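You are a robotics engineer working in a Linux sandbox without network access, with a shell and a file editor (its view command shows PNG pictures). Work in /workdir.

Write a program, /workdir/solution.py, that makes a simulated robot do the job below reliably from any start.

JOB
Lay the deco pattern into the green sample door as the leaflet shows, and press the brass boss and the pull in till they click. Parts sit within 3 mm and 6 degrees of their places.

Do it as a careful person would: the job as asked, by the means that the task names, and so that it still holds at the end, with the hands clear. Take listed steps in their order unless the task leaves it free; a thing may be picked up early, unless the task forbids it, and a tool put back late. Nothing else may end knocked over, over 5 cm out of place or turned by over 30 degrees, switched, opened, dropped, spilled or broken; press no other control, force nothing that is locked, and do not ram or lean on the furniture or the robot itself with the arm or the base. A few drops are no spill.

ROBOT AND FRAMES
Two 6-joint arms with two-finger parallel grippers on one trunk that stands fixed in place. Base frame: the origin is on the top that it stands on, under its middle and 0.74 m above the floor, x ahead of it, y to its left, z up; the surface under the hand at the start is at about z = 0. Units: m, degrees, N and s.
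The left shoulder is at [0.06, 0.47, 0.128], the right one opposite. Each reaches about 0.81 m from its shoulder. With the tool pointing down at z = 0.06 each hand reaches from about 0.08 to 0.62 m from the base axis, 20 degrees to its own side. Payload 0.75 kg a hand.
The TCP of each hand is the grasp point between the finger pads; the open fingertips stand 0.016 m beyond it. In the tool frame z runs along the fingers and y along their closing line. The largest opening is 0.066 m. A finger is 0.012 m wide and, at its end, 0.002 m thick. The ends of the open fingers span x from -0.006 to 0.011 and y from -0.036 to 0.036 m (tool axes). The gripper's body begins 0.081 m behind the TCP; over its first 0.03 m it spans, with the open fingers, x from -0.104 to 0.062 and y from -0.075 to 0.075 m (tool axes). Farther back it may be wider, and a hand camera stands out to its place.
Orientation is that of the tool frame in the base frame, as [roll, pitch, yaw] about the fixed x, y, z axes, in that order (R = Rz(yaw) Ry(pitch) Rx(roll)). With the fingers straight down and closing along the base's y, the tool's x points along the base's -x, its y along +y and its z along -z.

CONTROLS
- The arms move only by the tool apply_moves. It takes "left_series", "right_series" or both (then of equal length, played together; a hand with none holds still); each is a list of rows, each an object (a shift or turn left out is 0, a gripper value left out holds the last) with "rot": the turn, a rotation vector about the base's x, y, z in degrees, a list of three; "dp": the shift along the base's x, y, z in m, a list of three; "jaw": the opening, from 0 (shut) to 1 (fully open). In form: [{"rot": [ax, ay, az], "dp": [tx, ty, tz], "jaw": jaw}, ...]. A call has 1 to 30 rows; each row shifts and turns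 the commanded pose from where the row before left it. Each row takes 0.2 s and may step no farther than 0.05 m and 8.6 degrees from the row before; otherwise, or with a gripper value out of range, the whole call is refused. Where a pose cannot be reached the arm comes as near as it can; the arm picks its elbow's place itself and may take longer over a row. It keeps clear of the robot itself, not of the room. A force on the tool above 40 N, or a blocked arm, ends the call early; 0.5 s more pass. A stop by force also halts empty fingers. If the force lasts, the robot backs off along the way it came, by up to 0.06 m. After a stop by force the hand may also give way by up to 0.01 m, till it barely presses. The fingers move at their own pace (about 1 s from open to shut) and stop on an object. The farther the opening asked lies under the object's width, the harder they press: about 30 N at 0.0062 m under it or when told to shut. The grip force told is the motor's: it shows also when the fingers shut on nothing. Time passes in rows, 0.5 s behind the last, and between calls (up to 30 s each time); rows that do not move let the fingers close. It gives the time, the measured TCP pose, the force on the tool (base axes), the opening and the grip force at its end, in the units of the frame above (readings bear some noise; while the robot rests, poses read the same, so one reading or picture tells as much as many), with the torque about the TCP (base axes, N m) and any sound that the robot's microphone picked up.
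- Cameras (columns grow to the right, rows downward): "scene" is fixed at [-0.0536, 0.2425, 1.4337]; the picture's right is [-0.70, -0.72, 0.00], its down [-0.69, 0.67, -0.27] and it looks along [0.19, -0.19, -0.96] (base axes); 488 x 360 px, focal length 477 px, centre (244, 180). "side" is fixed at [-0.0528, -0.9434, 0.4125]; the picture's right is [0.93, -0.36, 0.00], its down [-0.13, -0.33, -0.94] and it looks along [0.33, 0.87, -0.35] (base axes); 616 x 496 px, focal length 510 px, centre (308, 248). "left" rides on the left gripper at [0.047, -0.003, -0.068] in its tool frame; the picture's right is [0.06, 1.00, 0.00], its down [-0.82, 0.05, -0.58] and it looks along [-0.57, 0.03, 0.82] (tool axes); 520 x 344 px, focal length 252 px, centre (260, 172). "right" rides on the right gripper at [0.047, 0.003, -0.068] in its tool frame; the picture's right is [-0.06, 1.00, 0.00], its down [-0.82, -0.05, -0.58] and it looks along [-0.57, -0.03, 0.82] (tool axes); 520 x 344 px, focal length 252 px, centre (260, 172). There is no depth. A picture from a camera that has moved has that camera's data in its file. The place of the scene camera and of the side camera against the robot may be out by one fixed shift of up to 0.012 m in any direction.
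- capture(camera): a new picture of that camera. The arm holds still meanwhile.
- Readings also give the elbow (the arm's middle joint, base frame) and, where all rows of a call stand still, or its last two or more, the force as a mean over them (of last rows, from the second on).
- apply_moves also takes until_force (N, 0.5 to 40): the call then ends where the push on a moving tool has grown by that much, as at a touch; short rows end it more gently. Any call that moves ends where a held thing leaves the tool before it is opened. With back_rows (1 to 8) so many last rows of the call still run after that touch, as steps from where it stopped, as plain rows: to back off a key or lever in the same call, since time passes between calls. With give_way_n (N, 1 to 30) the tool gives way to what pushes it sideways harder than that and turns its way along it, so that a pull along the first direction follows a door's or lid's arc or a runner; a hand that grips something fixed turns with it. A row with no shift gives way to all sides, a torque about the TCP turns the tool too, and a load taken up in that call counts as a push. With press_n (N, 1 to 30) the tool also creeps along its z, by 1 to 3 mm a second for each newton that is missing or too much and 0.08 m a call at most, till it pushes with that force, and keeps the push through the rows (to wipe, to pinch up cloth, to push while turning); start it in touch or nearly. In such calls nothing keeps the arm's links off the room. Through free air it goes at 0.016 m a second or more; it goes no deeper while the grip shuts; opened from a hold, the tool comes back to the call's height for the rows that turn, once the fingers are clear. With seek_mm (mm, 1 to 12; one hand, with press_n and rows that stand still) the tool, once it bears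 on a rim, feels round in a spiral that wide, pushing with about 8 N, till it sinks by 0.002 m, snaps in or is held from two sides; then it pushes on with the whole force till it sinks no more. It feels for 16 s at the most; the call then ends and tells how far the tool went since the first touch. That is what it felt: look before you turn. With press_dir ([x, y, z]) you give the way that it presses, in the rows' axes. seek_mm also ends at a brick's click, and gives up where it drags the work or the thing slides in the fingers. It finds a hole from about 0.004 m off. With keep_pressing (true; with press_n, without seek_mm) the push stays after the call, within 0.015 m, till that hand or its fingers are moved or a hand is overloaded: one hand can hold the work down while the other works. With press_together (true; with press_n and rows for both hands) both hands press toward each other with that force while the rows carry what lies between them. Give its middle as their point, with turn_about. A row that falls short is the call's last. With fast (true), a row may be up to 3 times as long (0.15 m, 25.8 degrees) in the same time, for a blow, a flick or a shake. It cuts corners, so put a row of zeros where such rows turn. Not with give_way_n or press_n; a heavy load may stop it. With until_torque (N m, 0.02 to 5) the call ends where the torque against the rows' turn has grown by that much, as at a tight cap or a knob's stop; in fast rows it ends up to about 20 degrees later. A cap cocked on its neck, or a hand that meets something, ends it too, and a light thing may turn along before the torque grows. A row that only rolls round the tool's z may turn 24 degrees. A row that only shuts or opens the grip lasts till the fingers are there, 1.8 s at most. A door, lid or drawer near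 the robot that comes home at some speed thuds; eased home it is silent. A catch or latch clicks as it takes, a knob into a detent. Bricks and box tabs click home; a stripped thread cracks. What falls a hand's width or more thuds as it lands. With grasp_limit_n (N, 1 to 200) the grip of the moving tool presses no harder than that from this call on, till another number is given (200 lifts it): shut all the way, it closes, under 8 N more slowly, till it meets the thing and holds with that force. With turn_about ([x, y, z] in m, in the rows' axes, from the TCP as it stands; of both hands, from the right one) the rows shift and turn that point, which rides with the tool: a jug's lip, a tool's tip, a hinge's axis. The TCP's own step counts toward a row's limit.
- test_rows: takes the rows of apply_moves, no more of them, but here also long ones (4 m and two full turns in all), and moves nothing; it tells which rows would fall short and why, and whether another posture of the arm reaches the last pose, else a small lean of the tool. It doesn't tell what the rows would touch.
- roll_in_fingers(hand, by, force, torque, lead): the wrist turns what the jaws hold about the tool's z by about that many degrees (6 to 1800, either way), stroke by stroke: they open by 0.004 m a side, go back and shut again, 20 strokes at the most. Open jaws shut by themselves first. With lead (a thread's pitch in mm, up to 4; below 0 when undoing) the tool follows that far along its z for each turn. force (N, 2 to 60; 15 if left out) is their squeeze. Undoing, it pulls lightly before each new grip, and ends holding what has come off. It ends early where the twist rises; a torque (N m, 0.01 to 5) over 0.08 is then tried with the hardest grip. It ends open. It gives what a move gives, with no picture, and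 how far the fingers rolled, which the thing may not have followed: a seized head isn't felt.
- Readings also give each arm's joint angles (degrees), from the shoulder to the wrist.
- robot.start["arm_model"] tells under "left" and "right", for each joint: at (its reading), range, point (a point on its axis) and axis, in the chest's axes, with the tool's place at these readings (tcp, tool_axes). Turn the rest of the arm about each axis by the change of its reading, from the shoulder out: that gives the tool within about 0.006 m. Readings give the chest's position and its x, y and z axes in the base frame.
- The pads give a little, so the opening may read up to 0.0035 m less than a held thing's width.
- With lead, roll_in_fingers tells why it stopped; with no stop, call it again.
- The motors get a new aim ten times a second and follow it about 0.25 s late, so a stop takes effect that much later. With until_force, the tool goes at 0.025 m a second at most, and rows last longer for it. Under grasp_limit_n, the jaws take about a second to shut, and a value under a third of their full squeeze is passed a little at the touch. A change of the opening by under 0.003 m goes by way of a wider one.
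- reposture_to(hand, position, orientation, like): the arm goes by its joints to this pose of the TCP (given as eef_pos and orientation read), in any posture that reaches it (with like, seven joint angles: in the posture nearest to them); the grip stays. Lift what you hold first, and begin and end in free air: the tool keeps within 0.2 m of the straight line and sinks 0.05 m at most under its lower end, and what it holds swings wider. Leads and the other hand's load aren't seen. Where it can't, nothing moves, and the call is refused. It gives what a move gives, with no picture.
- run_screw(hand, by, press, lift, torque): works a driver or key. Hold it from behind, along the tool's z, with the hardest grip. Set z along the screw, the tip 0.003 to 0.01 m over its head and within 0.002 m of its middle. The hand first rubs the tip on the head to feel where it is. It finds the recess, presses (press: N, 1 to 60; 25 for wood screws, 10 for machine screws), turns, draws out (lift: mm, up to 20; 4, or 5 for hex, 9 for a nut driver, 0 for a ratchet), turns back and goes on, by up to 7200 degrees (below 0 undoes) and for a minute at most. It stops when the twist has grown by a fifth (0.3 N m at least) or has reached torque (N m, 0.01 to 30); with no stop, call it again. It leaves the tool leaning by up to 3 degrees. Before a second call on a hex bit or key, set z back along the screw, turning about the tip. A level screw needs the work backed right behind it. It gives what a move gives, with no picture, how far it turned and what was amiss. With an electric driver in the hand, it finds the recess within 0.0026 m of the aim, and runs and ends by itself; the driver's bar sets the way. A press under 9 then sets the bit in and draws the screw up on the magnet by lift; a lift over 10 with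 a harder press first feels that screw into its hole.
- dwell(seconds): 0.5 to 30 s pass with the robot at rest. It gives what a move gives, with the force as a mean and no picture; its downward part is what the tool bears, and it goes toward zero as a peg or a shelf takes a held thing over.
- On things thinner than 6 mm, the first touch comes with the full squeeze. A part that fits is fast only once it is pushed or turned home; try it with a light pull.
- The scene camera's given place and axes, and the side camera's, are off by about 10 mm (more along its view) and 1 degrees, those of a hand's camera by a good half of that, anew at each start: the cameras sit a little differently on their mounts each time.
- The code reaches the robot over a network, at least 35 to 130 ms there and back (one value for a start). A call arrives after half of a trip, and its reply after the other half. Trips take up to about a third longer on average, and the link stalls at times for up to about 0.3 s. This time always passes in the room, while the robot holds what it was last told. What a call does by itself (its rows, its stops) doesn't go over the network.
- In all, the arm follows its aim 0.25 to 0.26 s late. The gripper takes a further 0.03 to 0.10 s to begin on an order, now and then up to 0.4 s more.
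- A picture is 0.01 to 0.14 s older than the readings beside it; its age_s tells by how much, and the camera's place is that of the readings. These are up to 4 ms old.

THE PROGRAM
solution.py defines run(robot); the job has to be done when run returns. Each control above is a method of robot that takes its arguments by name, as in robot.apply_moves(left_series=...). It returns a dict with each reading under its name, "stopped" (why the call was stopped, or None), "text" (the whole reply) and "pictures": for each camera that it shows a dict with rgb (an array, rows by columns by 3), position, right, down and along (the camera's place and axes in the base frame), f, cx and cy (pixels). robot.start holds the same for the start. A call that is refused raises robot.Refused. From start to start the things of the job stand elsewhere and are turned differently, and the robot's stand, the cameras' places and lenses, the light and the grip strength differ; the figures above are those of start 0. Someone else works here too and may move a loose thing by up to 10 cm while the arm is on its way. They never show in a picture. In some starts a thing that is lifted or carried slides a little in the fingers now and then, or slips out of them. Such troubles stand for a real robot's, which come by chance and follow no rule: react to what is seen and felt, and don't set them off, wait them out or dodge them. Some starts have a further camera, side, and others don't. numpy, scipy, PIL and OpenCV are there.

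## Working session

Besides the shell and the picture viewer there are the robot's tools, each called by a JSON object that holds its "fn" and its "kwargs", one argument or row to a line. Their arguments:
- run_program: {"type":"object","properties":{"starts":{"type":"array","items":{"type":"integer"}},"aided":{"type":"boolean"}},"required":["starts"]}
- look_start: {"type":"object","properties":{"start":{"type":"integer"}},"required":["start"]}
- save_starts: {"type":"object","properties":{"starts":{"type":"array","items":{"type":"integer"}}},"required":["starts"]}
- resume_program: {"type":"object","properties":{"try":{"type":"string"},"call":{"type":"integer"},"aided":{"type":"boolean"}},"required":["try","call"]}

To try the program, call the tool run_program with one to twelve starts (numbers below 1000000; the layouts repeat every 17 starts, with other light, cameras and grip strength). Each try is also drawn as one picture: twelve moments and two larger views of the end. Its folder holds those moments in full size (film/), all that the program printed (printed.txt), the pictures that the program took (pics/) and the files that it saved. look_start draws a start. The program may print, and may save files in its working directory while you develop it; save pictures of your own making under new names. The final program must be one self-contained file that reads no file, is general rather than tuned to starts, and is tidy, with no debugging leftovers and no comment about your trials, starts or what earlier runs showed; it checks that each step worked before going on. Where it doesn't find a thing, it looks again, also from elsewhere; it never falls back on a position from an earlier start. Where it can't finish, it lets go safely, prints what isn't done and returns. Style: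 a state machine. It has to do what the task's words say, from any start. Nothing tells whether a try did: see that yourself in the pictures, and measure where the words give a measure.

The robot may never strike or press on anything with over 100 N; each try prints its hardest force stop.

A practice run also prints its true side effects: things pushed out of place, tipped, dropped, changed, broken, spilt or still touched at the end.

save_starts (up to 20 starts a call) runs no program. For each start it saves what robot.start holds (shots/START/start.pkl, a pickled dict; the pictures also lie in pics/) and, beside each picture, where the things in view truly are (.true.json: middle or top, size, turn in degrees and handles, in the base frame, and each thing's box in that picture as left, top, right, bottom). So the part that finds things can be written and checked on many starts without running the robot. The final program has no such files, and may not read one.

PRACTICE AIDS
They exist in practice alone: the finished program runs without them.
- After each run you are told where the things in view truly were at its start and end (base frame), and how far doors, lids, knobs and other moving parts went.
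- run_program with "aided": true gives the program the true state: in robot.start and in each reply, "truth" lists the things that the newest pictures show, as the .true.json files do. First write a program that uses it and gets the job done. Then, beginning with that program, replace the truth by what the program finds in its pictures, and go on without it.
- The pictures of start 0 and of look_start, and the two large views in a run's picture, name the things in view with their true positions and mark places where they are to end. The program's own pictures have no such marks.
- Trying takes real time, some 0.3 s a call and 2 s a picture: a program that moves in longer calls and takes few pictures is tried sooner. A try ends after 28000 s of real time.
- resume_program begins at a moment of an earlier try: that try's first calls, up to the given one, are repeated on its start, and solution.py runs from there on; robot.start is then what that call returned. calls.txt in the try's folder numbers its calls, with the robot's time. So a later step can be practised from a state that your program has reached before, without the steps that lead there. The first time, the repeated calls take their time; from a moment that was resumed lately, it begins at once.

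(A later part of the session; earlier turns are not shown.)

View /workdir/v/a.png

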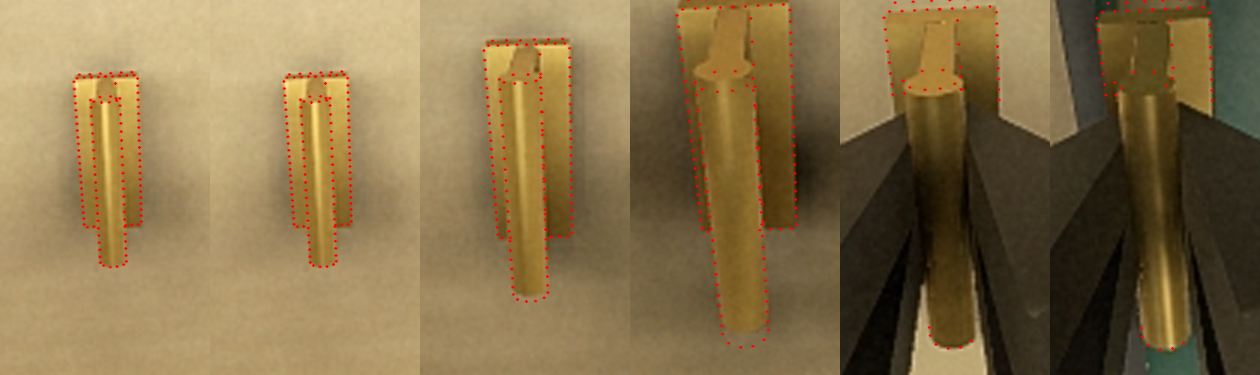

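```bash
cd /workdir && ls && wc -l src/*.py && cat src/10_head.py src/20_shapes.py
```

```text
build.sh
cal0.pkl
cals.pkl
dev
door0.pkl
dv.py
fake.py
finger0.pkl
fitdoor.py
fitfinger.py
lib.py
mk.sh
mont.py
o.txt
pics
runs
shots
solution.py
src
start0
t1.py
t10.py
t11.py
t12.py
t13.py
t14.py
t15.py
t16.py
t2.py
t3.py
t4.py
t5.py
t6.py
t7.py
t8.py
t9.py
v
   98 src/10_head.py
  278 src/20_shapes.py
  212 src/30_vision.py
   54 src/35_search.py
  113 src/40_kin.py
   88 src/50_hand.py
   45 src/kin0.py
  888 total
"""Lay the deco pattern into the sample door and press the boss and the pull home.

The arms' readings are only roughly true, so all fine work goes by the hand cameras:
outline models of the fingers, the door and the parts are fitted to their pictures.
A state machine (class Job) takes the parts in the order of the leaflet.

Units are metres, radians and newtons. A pose is a 4 x 4 matrix. A twist is a rotation
vector followed by a shift.
"""
from collections import namedtuple
from copy import copy
from itertools import product

import cv2
import numpy as np
from scipy.ndimage import gaussian_filter1d, maximum_filter1d
from scipy.spatial.transform import Rotation

cv2.setNumThreads(1)

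MM = 0.001
DEG = np.pi / 180
UP = np.array([0.0, 0.0, 1.0])
DOWN = np.diag([-1.0, 1.0, -1.0])  # the tool's axes with the fingers straight down


# ---------------------------------------------------------------------------- poses

def rot(vector):
    return cv2.Rodrigues(np.array(vector, float))[0]


def rot_z(angle):
    return rot([0, 0, angle])


def rot_vector(matrix):
    return Rotation.from_matrix(matrix).as_rotvec()


def pose(rotation=np.eye(3), position=(0, 0, 0)):
    result = np.eye(4)
    result[:3, :3], result[:3, 3] = rotation, position
    return result


def shift(x=0.0, y=0.0, z=0.0):
    return pose(position=(x, y, z))


def flat_pose(x, y, yaw, z=0.0):
    return pose(rot_z(yaw), (x, y, z))


def inv(frame):
    return pose(frame[:3, :3].T, -frame[:3, :3].T @ frame[:3, 3])


def apply(frame, points):
    return np.asarray(points) @ frame[:3, :3].T + frame[:3, 3]


def from_twist(twist):
    return pose(rot(twist[:3]), twist[3:])


def to_twist(frame):
    return np.r_[rot_vector(frame[:3, :3]), frame[:3, 3]]


def yaw_of(frame):
    return np.arctan2(frame[1, 0], frame[0, 0])


def tilt_of(frame):
    return np.arccos(min(abs(frame[2, 2]), 1.0))


def levelled(frame, z=0.0):
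    return flat_pose(frame[0, 3], frame[1, 3], yaw_of(frame), z)


def wrap(angle):
    return (angle + np.pi) % (2 * np.pi) - np.pi


def norm(vectors):
    return np.linalg.norm(vectors, axis=-1)


def unit(vectors):
    return vectors / np.maximum(norm(vectors), 1e-12)[..., None]


def spread(turn, move):
    """Standard deviations of a twist, from degrees and millimetres (one or three of each)."""
    return np.r_[np.broadcast_to(turn, 3) * DEG, np.broadcast_to(move, 3) * MM]


# --------------------------------------------------------------------------- shapes

def arc_line(radius, half_angle, facets, middle):
    """Corners of a faceted arc, anticlockwise, whose centre lies at (0, -middle)."""
    angles = np.linspace(-half_angle, half_angle, facets + 1)
    return np.c_[-radius * np.sin(angles), radius * np.cos(angles) - middle]


def circle(radius, facets=24):
    angles = np.arange(facets) * 2 * np.pi / facets
    return radius * np.c_[np.cos(angles), np.sin(angles)]


def rectangle(length, width):
    return np.array([[1, -1], [1, 1], [-1, 1], [-1, -1]]) * [length / 2, width / 2]


def rhombus(length, width):
    return np.array([[1, 0], [0, 1], [-1, 0], [0, -1]]) * [length / 2, width / 2]


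def widened(outline, margin):
    along = unit(np.roll(outline, -1, 0) - outline)
    after = np.c_[along[:, 1], -along[:, 0]]
    before = np.roll(after, 1, 0)
    return outline + margin * (before + after) / (1 + (before * after).sum(1))[:, None]


def trace(corners, z, step, closed=True):
    """Points spaced along an anticlockwise outline, and its outward normals there."""
    ends = np.roll(corners, -1, 0) if closed else corners[1:]
    points, normals = [], []
    for start, end in zip(corners, ends):
        count = max(1, round(norm(end - start) / step))
        along = unit(end - start)
        for share in (np.arange(count) + 0.5) / count:
            points.append([*(start + share * (end - start)), z])
            normals.append([along[1], -along[0], 0.0])
    return np.array(points), np.array(normals)


class Marks:
    """Model points on edges and lines that a camera can see.

    Each has its line's direction and a direction across it. `half` is half the width of a
    thin line (0 for an edge), `wall` the height of the wall below a top rim (minus that,
    at the wall's foot), and `falls` tells that the picture gets darker across the edge.
    """

    FIELDS = ("points", "along", "across", "half", "wall", "falls")

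    def __init__(self, points, across, along=None, half=0.0, wall=0.0, falls=False):
        self.points, self.across = points, across
        self.along = np.cross(UP, across) if along is None else along
        self.half, self.wall, self.falls = (
            np.broadcast_to(value, len(points)) for value in (half, wall, falls))

    def __len__(self):
        return len(self.points)

    def __getitem__(self, chosen):
        return Marks(**{name: getattr(self, name)[chosen] for name in self.FIELDS})

    def moved(self, frame):
        turn = frame[:3, :3].T
        return Marks(apply(frame, self.points), self.across @ turn, self.along @ turn,
                     self.half, self.wall, self.falls)

    @classmethod
    def joined(cls, several):
        return cls(**{name: np.concatenate([getattr(marks, name) for marks in several])
                      for name in cls.FIELDS})


class Prism:
    """An upright solid with an outline, and a map of the distance from that outline."""

    CELL = 0.25 * MM

    def __init__(self, outline, low, high, step, bevel=0.0):
        self.outline, self.low, self.high = outline, low, high
        self.corner = outline.min(0) - 40 * MM
        columns, rows = ((np.ptp(outline, axis=0) + 80 * MM) / self.CELL).astype(int)
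        solid = np.zeros((rows, columns), np.uint8)
        cells = np.round((outline - self.corner) / self.CELL * 16).astype(np.int32)
        cv2.fillPoly(solid, [cells], 1, shift=4)
        self.distances = self.CELL * (cv2.distanceTransform(1 - solid, cv2.DIST_L2, 5)
                                      - cv2.distanceTransform(solid, cv2.DIST_L2, 5) + 0.5)
        self.rim = Marks(*trace(widened(outline, -bevel), high, step), wall=high - low)
        self.shoulder = Marks(*trace(outline, high - bevel, step), wall=high - low)
        self.foot = Marks(*trace(outline, low + bevel, 1.5 * step), wall=low - high)
        self.bevel = bevel

    def seen_marks(self, eye):
        """The top's rim; on the far side the bevel's lower edge instead, where that shows."""
        def facing(marks, slope=0.0):
            return ((eye - marks.points) * (marks.across + slope * UP)).sum(1) > 0

        rim, shoulder = self.rim, self.shoulder
        return Marks.joined([rim[facing(rim) | ~facing(rim, 1.0)],
                             shoulder[facing(shoulder, 1.0) & ~facing(shoulder)],
                             self.foot[facing(self.foot)]])

    def distance(self, points):
        """How far points lie outside the outline; it levels off beyond 40 mm."""
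        cells = np.round((points[..., :2] - self.corner) / self.CELL).astype(int)
        rows, columns = self.distances.shape
        return self.distances[cells[..., 1].clip(0, rows - 1), cells[..., 0].clip(0, columns - 1)]

    def hides(self, points, eye, margin):
        low = np.clip((self.low - points[:, 2]) / (eye[2] - points[:, 2]), 0, 1)
        high = np.clip((self.high - 0.2 * MM - points[:, 2]) / (eye[2] - points[:, 2]), 0, 1)
        shares = low[:, None] + (high - low)[:, None] * np.linspace(0, 1, 7)
        rays = points[:, None] + shares[..., None] * (eye - points)[:, None]
        return (high > low) & (self.distance(rays).min(1) < margin)


class Bar(Prism):
    """A round bar that lies along x."""

    def __init__(self, length, radius, top):
        super().__init__(rectangle(length, 2 * radius), top - 1.3 * radius, top, 2 * MM)
        self.length, self.radius = length, radius

    def seen_marks(self, eye):
        axis = (self.high - self.radius) * UP
        toward = np.arctan2(eye[2] - axis[2], eye[1])
        marks = []
        for side in (1, -1):
            angles = toward + side * np.array([88, 50, 15]) * DEG
            out = np.c_[0 * angles, np.cos(angles), np.sin(angles)]
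            flank = np.outer(np.linspace(-0.46, 0.46, 20), [self.length, 0, 0])
            marks.append(Marks(axis + self.radius * out[0] + flank, np.tile(out[0], (20, 1)),
                               np.tile([1.0, 0, 0], (20, 1))))
            for end in (0.5, -0.5):
                marks.append(Marks(axis + self.radius * out + [end * self.length, 0, 0],
                                   np.tile([np.sign(end), 0, 0], (3, 1)), np.cross([1, 0, 0], out)))
        return Marks.joined(marks)


Hold = namedtuple("Hold", "x y yaw width depth cost")  # a place for the fingertips on a part


class Kind:
    """One sort of part. Its frame lies in its underside, with x along its length."""

    def __init__(self, name, colour, prisms, inlays, holds, turns=1, clicks=False):
        self.name, self.colour, self.prisms, self.holds = name, colour, prisms, holds
        self.turns = turns  # how many equal ways it fits its pocket; 0 for a round part
        self.clicks = clicks
        self.outline = prisms[0].outline
        self.height = prisms[-1].high
        self.radius = max(norm(prism.outline).max() for prism in prisms)
        self.lines = inlays

    def distance(self, points):
        return self.prisms[0].distance(points)

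    def hides(self, points, eye, margin):
        return np.any([prism.hides(points, eye, margin) for prism in self.prisms], axis=0)

    def seen_marks(self, eye):
        marks = list(self.lines)
        for prism in self.prisms:
            own = prism.seen_marks(eye)
            hidden = [other.hides(own.points, eye, -0.6 * MM) for other in self.prisms
                      if other is not prism or not isinstance(prism, Bar)]
            marks.append(own[~np.any(hidden, axis=0)])
        return Marks.joined(marks)


def inlay_marks(line):
    """A thin line on a part's top, and its two square ends."""
    marks = [Marks(*trace(line, INLAY_HEIGHT, 2.5 * MM, False), half=0.75 * MM)]
    for end, before in ((line[0], line[1]), (line[-1], line[-2])):
        out = np.r_[unit(end - before), 0.0]
        row = np.outer(np.linspace(-0.3, 0.3, 5) * MM, np.cross(UP, out))
        marks.append(Marks(np.r_[end, INLAY_HEIGHT] + row, np.tile(out, (5, 1))))
    return marks


def arc_kind(name, colour, inner, outer, half_angle, facets, inlay_facets):
    middle = (inner + outer) / 2
    outline = np.vstack([arc_line(outer, half_angle, facets, middle),
                         arc_line(inner, half_angle, facets, middle)[::-1]])
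    inlays = []
    for radius in (middle - 3.5 * MM, middle + 3.6 * MM):
        inlays += inlay_marks(arc_line(radius, half_angle - 3 * MM / radius, inlay_facets, middle))
    kind = Kind(name, colour, [Prism(outline, 0, PART_HEIGHT, 2.5 * MM, 0.9 * MM)], inlays, [])
    kind.middle = middle
    return kind


PART_HEIGHT = 17 * MM
INLAY_HEIGHT = 17.25 * MM
RING = arc_kind("gold half ring", "gold", 35 * MM, 53 * MM, 77 * DEG, 14, 13)
TEAL = arc_kind("long teal arc", "teal", 72 * MM, 94 * MM, 38.5 * DEG, 7, 7)
CREAM = arc_kind("long cream arc", "cream", 72 * MM, 94 * MM, 38.5 * DEG, 7, 7)
GREEN = arc_kind("short green arc", "green", 40 * MM, 60 * MM, 44 * DEG, 8, 7)
DIAMOND = Kind("orange diamond", "orange",
               [Prism(rhombus(54.4 * MM, 32.2 * MM), 0, PART_HEIGHT, 2 * MM)],
               [Marks(*trace(rhombus(23.6 * MM, 14.1 * MM), INLAY_HEIGHT, 1.5 * MM))], [], turns=2)
BOSS = Kind("round brass boss", "gold",
            [Prism(circle(16.5 * MM, 48), 0, 17 * MM, 2 * MM, 0.6 * MM),
             Prism(circle(11.4 * MM), 17 * MM, 19.6 * MM, 2 * MM, 0.8 * MM),
             Prism(circle(6.5 * MM, 16), 19.6 * MM, 22 * MM, 2 * MM, 0.6 * MM)],
            [], [], turns=0, clicks=True)
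PULL = Kind("brass tab pull", "gold",
            [Prism(rectangle(34 * MM, 14 * MM), 0, 3.8 * MM, 1.5 * MM),
             Prism(rectangle(34 * MM, 4.2 * MM), 3.8 * MM, 24 * MM, 2 * MM),
             Bar(33.5 * MM, 2.9 * MM, 29 * MM)], [], [], turns=2, clicks=True)
KINDS = (BOSS, RING, TEAL, CREAM, GREEN, DIAMOND, PULL)

DOOR_OUTLINE = rectangle(250 * MM, 340 * MM)
DOOR_TOP = 21 * MM
POCKET_FLOOR = 16.8 * MM
CLEARANCE = 0.7 * MM


class Pocket:
    """A part's place in the door's frame: x away from the robot, origin on the table."""

    def __init__(self, kind, where, x, y, yaw):
        self.kind, self.name = kind, f"{kind.name} ({where})"
        self.seat = flat_pose(x, y, yaw, POCKET_FLOOR)
        points, normals = trace(widened(kind.outline, CLEARANCE), 0.0, 3 * MM)
        self.floor = Marks(points, normals, falls=True).moved(self.seat)

    def seen_marks(self, eye):
        """The outline of the pale floor: its own edge, or the rim where that hides it."""
        floor = self.floor
        behind_rim = ((eye - floor.points) * floor.across).sum(1) > 0
        points = floor.points + np.outer(behind_rim, UP * (DOOR_TOP - POCKET_FLOOR))
        return Marks(points, floor.across, falls=True)


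def arc_pocket(kind, where, direction, x=0.0, y=0.0):
    angle = direction * DEG
    return Pocket(kind, where, x + kind.middle * np.cos(angle), y + kind.middle * np.sin(angle),
                  angle - np.pi / 2)


# The pattern, step by step as the leaflet numbers it.
STEPS = (
    [Pocket(BOSS, "middle", 0, 0, 0)],
    [arc_pocket(RING, "left", 90), arc_pocket(RING, "right", -90)],
    [arc_pocket(TEAL, "far", 0), arc_pocket(TEAL, "near", 180)],
    [arc_pocket(CREAM, "left", 90), arc_pocket(CREAM, "right", -90)],
    [arc_pocket(GREEN, "far left", -135, 113 * MM, 158 * MM),
     arc_pocket(GREEN, "far right", 135, 113 * MM, -158 * MM),
     arc_pocket(GREEN, "near left", -45, -113 * MM, 158 * MM),
     arc_pocket(GREEN, "near right", 45, -113 * MM, -158 * MM)],
    [Pocket(DIAMOND, "left", 0, 135 * MM, 0), Pocket(DIAMOND, "right", 0, -135 * MM, 0)],
    [Pocket(PULL, "far edge", 113.4 * MM, -52 * MM, np.pi / 2)],
)
POCKETS = [pocket for step in STEPS for pocket in step]
DOOR_SLAB = Prism(DOOR_OUTLINE, 2 * MM, DOOR_TOP, 6 * MM)

# Corners of a finger's outline in the tool frame, with y counted from its gripping face:
# up the camera's side, both corners of the tip, up the far side.
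FINGER = np.array([[12.93, 14.23, -14], [7.14, 0.12, 16], [-2.88, -0.12, 15.08],
                   [-13.71, 2.92, -14.92]]) * MM
TIP = np.array([2.1, 0.0, 16.0]) * MM  # midway between the fingertips
WIDEST = 66 * MM


def finger_marks(opening):
    marks = []
    for side, (first, count) in product((1, -1), ((0, 24), (1, 10), (2, 24))):
        corners = (FINGER + [0, opening / 2, 0]) * [1, side, 1]
        start, end = corners[first], corners[first + 1]
        points = start + np.linspace(0.08, 0.92, count)[:, None] * (end - start)
        across = np.tile([-0.3 * (first == 0), side, 0.0], (count, 1))
        across = across if first else np.tile([-1.0, 0.0, -0.3], (count, 1))
        marks.append(Marks(points, across, np.tile(unit(end - start), (count, 1)), falls=True))
    return Marks.joined(marks)
```

```bash
cd /workdir && cat src/30_vision.py src/35_search.py
```

```text
# --------------------------------------------------------------------------- vision

def camera_pose(picture):
    axes = np.array([picture["right"], picture["down"], picture["along"]], float).T
    left, _, right = np.linalg.svd(axes)
    return pose(left @ right, picture["position"])


class View:
    """A picture, the best known pose of its camera, and the pixels that show no fingers."""

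    def __init__(self, picture, frame):
        self.image = np.asarray(picture["rgb"], np.float32)
        self.frame = frame
        self.focal = picture["f"]
        self.centre = np.array([picture["cx"], picture["cy"]]) - 0.5
        self.clear = np.zeros(self.image.shape[:2], np.uint8)
        self.clear[2:-2, 2:-2] = 1

    @property
    def eye(self):
        return self.frame[:3, 3]

    def project(self, points):
        seen = (points - self.eye) @ self.frame[:3, :3]
        return seen[..., :2] / np.maximum(seen[..., 2:], 1e-3) * self.focal + self.centre

    def colours(self, pixels):
        return cv2.remap(self.image, pixels.astype(np.float32), None, cv2.INTER_LINEAR,
                         borderMode=cv2.BORDER_REPLICATE)

    def shows(self, pixels):
        rows, columns = self.clear.shape
        cells = np.round(pixels).astype(int)
        return self.clear[cells[..., 1].clip(0, rows - 1), cells[..., 0].clip(0, columns - 1)] > 0

    def mask_fingers(self, tool, opening):
        covered = np.zeros_like(self.clear)
        for side in (1, -1):
            corners = self.project(apply(tool, (FINGER + [0, opening / 2, 0]) * [1, side, 1]))
            near, far = (corners[tip] + 900 * unit(corners[up] - corners[tip])
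                         for up, tip in ((0, 1), (3, 2)))
            outline = np.array([near, corners[1], corners[2], far, (near + far) - corners[1]])
            cv2.fillPoly(covered, [np.round(outline).astype(np.int32)], 1)
        self.clear[cv2.dilate(covered, np.ones((7, 7), np.uint8)) > 0] = 0

    def without(self, kind, frame):
        """The same view, with a part masked out."""
        covered = np.zeros_like(self.clear)
        for prism in kind.prisms:
            for z in np.linspace(prism.low, prism.high, 12):
                corners = self.project(apply(frame, np.insert(prism.outline, 2, z, axis=1)))
                cv2.fillPoly(covered, [np.round(corners).astype(np.int32)], 1)
        view = copy(self)
        view.clear = self.clear * (cv2.dilate(covered, np.ones((9, 9), np.uint8)) == 0)
        return view


class Probe:
    """How edge-like the picture is along the normals of projected marks."""

    STEP = 0.5  # pixels between samples

    def __init__(self, view, marks, reach):
        pixels = view.project(marks.points)
        along = unit(view.project(marks.points + 0.1 * MM * marks.along) - pixels)
        across = (view.project(marks.points + 0.1 * MM * marks.across) - pixels) / (0.1 * MM)
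        normals = np.c_[along[:, 1], -along[:, 0]]
        scale = (across * normals).sum(1)
        self.view, self.marks, self.pixels = view, marks, pixels
        self.normals = normals * np.sign(scale)[:, None]
        self.offsets = np.arange(-reach - 5, reach + 5 + self.STEP / 2, self.STEP)
        rays = pixels[:, None] + self.offsets[:, None] * self.normals[:, None]
        colours = view.colours(rays)
        slopes = gaussian_filter1d(colours, 1.4, axis=1, order=1) / self.STEP
        sharp = slopes - gaussian_filter1d(slopes, 7.0, axis=1)
        contrast = norm(sharp) / np.sqrt(3)
        contrast[marks.falls] = np.maximum(-slopes[marks.falls, :, 0], 0)
        lines = marks.half > 0
        if lines.any():
            half = np.maximum(marks.half[lines] * abs(scale[lines]), 1.0) / self.STEP
            index = np.arange(len(self.offsets)) + np.zeros((len(half), 1), int)
            sides = [np.take_along_axis(
                slopes[lines], (index + sign * np.round(half).astype(int)[:, None]).clip(
                    0, len(self.offsets) - 1)[..., None], 1) for sign in (-1, 1)]
            contrast[lines] = np.sqrt(np.maximum(-(sides[0] * sides[1]).mean(2), 0))
        self.contrast = contrast * view.shows(rays)
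        level = gaussian_filter1d(colours.mean(2), 6.0, axis=1)
        faint = np.where(marks.falls, 2.5, 1.0)[:, None] * (1.0 + 0.014 * level)
        crests = self.contrast >= maximum_filter1d(self.contrast, 5, axis=1)
        self.strength = crests * self.contrast ** 2 / (self.contrast ** 2 + faint ** 2)
        foot = view.project(marks.points - np.outer(marks.wall, UP)) - pixels
        facing = ((view.eye - marks.points) * marks.across).sum(1) > 0
        wall = abs((foot * self.normals).sum(1)) * facing
        self.noise = np.where((wall > 0.3) & (wall < 3), 0.6 + 0.5 * wall, 0.5)
        self.noise = np.where(lines, 0.35, self.noise) * np.where(marks.wall < 0, 1.5, 1.0)

    def jacobian(self, pivot):
        """Pixels that each mark moves along its normal, for a twist in the pivot's frame."""
        axes = pivot[:3, :3]
        arms = self.marks.points - pivot[:3, 3]
        motions = [np.cross(axis, arms) for axis in axes.T] + list(axes.T)
        return np.stack([((self.view.project(self.marks.points + 1e-5 * motion) - self.pixels)
                          * self.normals).sum(1) / 1e-5 for motion in motions], axis=1)

    def softened(self, blur):
        """For each offset, the strength of the best edge nearby, fading over `blur` pixels."""
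        result = self.strength.copy()
        for steps in range(1, min(int(2.5 * blur / self.STEP), len(self.offsets) - 1) + 1):
            faded = self.strength * np.exp(-0.5 * (steps * self.STEP / blur) ** 2)
            np.maximum(result[:, steps:], faded[:, :-steps], out=result[:, steps:])
            np.maximum(result[:, :-steps], faded[:, steps:], out=result[:, :-steps])
        return result

    def support(self, offsets, table):
        index = ((offsets - self.offsets[0]) / self.STEP + 0.5).astype(np.int32)
        return table[np.arange(len(table)), index.clip(0, len(self.offsets) - 1)]

    def nearest(self, blur):
        """For each mark, the offset and the strength of the best edge nearby."""
        rows = np.arange(len(self.strength))
        faded = self.strength * np.exp(-0.5 * (self.offsets / blur) ** 2)
        best = faded[:, 1:-1].argmax(1) + 1
        before, peak, after = (self.contrast[rows, best + k] for k in (-1, 0, 1))
        fine = 0.5 * (before - after) / np.minimum(before - 2 * peak + after, -1e-6)
        return self.offsets[best] + self.STEP * fine.clip(-0.5, 0.5), faded[rows, best]


# quality: the share of the marks in view that lie on edges; sigma: what doubt remains.
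Fit = namedtuple("Fit", "frame quality count information sigma")


def fit_model(view, model, guess, sigma, pivot=None, loose=1.0):
    """Fit the pose of a model (its marks) to a picture.

    `sigma` is the doubt in the guess, as a twist in the frame `pivot`. A swarm of trial poses
    finds the right edges within `loose` times that doubt, and least squares settle on them.
    """
    pivot = guess if pivot is None else pivot
    hung = inv(pivot) @ guess

    def probe_at(twist, reach):
        marks = model.moved(pivot @ from_twist(twist) @ hung)
        marks = marks[view.shows(view.project(marks.points))]
        if len(marks) < 12:
            return None, None
        return Probe(view, marks, reach), pose(pivot[:3, :3], (pivot @ from_twist(twist))[:3, 3])

    lost = Fit(guess, 0.0, 0, np.zeros((6, 6)), sigma)
    random = np.random.default_rng(0)
    twist, wide = np.zeros(6), sigma * loose
    for scatter in (1.0, 0.3):
        probe, centre = probe_at(twist, 3)
        if probe is None:
            return lost
        jacobian = probe.jacobian(centre)
        swing = np.median(norm(jacobian * wide)) * scatter
        probe, _ = probe_at(twist, int(min(3.5 * swing + 3, 60)))
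        some = slice(None, None, 1 + len(jacobian) // 250)
        swarm = random.normal(size=(2000, 6)) * wide * scatter
        blur = max(swing / 3, 1.0)
        while True:
            support = probe.support((swarm @ jacobian[some].T).astype(np.float32),
                                    probe.softened(blur)[some]).mean(1)
            support -= 0.004 * (((twist + swarm) / wide) ** 2).sum(1)
            best = swarm[np.argsort(-support)[:40]]
            if blur < 0.9:
                break
            blur *= 0.65
            shape = np.linalg.cholesky(np.linalg.inv(
                jacobian.T @ jacobian / len(jacobian) / (0.7 * blur) ** 2
                + np.diag(4 / (wide * scatter) ** 2)))
            swarm = np.vstack([best, np.repeat(best, 20, 0) + random.normal(size=(800, 6)) @ shape.T])
        twist = twist + best[0]
    for blur in (2.0, 1.5, 1.0, 1.0):
        probe, centre = probe_at(twist, 2)
        if probe is None:
            return lost
        jacobian = probe.jacobian(centre)
        offsets, strength = probe.nearest(blur)
        step = np.zeros(6)
        for _ in range(4):
            misses = (offsets - jacobian @ step) / probe.noise
            weights = strength / probe.noise ** 2 / (1 + (misses / blur) ** 2) / 4
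            information = jacobian.T @ (weights[:, None] * jacobian)
            posterior = np.linalg.inv(information + np.diag(sigma ** -2.0))
            step = posterior @ (jacobian.T @ (weights * offsets) - twist / sigma ** 2)
        twist = twist + step
    return Fit(pivot @ from_twist(twist) @ hung, float(strength.mean()), len(strength),
               information, np.sqrt(np.diag(posterior)))


def fit_part(view, kind, guess, sigma, pivot=None, loose=1.0):
    return fit_model(view, kind.seen_marks(apply(inv(guess), view.eye)), guess, sigma, pivot, loose)


def door_marks(eye, seated):
    """The door's marks, given the parts in it as {pocket: pose in the door's frame}."""
    rim = DOOR_SLAB.rim
    marks = [rim[((eye - rim.points) * rim.across).sum(1) < 0]]
    marks += [pocket.seen_marks(eye) for pocket in POCKETS if pocket not in seated]
    for pocket, frame in seated.items():
        own = pocket.kind.seen_marks(apply(inv(frame), eye))
        marks.append(own[own.points[:, 2] > 5 * MM].moved(frame))
    owners = np.repeat([None] * (len(marks) - len(seated)) + list(seated), [len(m) for m in marks])
    marks = Marks.joined(marks)
    hidden = np.zeros(len(marks), bool)
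    for pocket, frame in seated.items():
        hidden |= (owners != pocket) & pocket.kind.hides(
            apply(inv(frame), marks.points), apply(inv(frame), eye), 1.5 * MM)
    return marks[~hidden]

class TopView:
    """A view laid flat onto a level plane: rows run along y and columns along x."""

    def __init__(self, view, z, low, high, cell):
        self.low, self.cell = np.array(low, float), cell
        xs, ys = np.meshgrid(np.arange(low[0], high[0], cell), np.arange(low[1], high[1], cell))
        self.points = np.dstack([xs, ys, np.full_like(xs, z)])
        pixels = view.project(self.points)
        self.valid = view.shows(pixels) & ((self.points - view.eye) @ view.frame[:3, 2] > 0.02)
        pixel_size = view.eye[2] / view.focal
        image = cv2.GaussianBlur(view.image, (0, 0), max(0.4 * cell / pixel_size, 0.3))
        self.image = cv2.remap(image, pixels.astype(np.float32), None, cv2.INTER_LINEAR,
                               borderMode=cv2.BORDER_REPLICATE)

    def patch(self, radius, yaw):
        """The points of a square template, in the frame of a thing turned by yaw."""
        count = int(radius / self.cell) + 1
        xs, ys = np.meshgrid(*[np.arange(-count, count + 1) * self.cell] * 2)
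        return np.dstack([xs, ys, 0 * xs]) @ rot_z(yaw)

    def sweep(self, features, template, yaws):
        """For each cell, the best match of template(yaw) with the features, and its yaw."""
        best = np.full(features.shape[:2], -np.inf, np.float32)
        best_yaw = np.zeros(best.shape)
        for yaw in yaws:
            kernel = template(yaw).astype(np.float32)
            pad = [len(kernel) // 2] * 4
            padded = cv2.copyMakeBorder(features.astype(np.float32), *pad, cv2.BORDER_CONSTANT)
            score = cv2.matchTemplate(padded, kernel, cv2.TM_CCORR)
            best_yaw[score > best] = yaw
            best = np.maximum(best, score)
        return best, best_yaw


def guess_door(view, low, high, yaws, seated=()):
    """A rough pose of the door, from where the picture is green."""
    top = TopView(view, DOOR_TOP, low, high, 4 * MM)
    red, green = top.image[..., 0], top.image[..., 1]
    greenness = np.clip(12 * ((green - red) / (green + red + 10) - 0.03), -1, 1) * top.valid

    def template(yaw):
        points = top.patch(0.25, yaw)
        outside = DOOR_SLAB.distance(points)
        kernel = 1.0 * (outside < 0) - 1.0 * ((outside > 0) & (outside < 25 * MM))
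        for pocket in POCKETS:
            inside = pocket.kind.distance(apply(inv(pocket.seat), points)) < CLEARANCE
            kernel[inside] = 0 if pocket in seated else -2
        return kernel / abs(kernel).sum()

    score, yaw = top.sweep(greenness, template, yaws)
    cell = np.unravel_index(score.argmax(), score.shape)
    return flat_pose(*top.points[cell][:2], yaw[cell]), float(score[cell])
```

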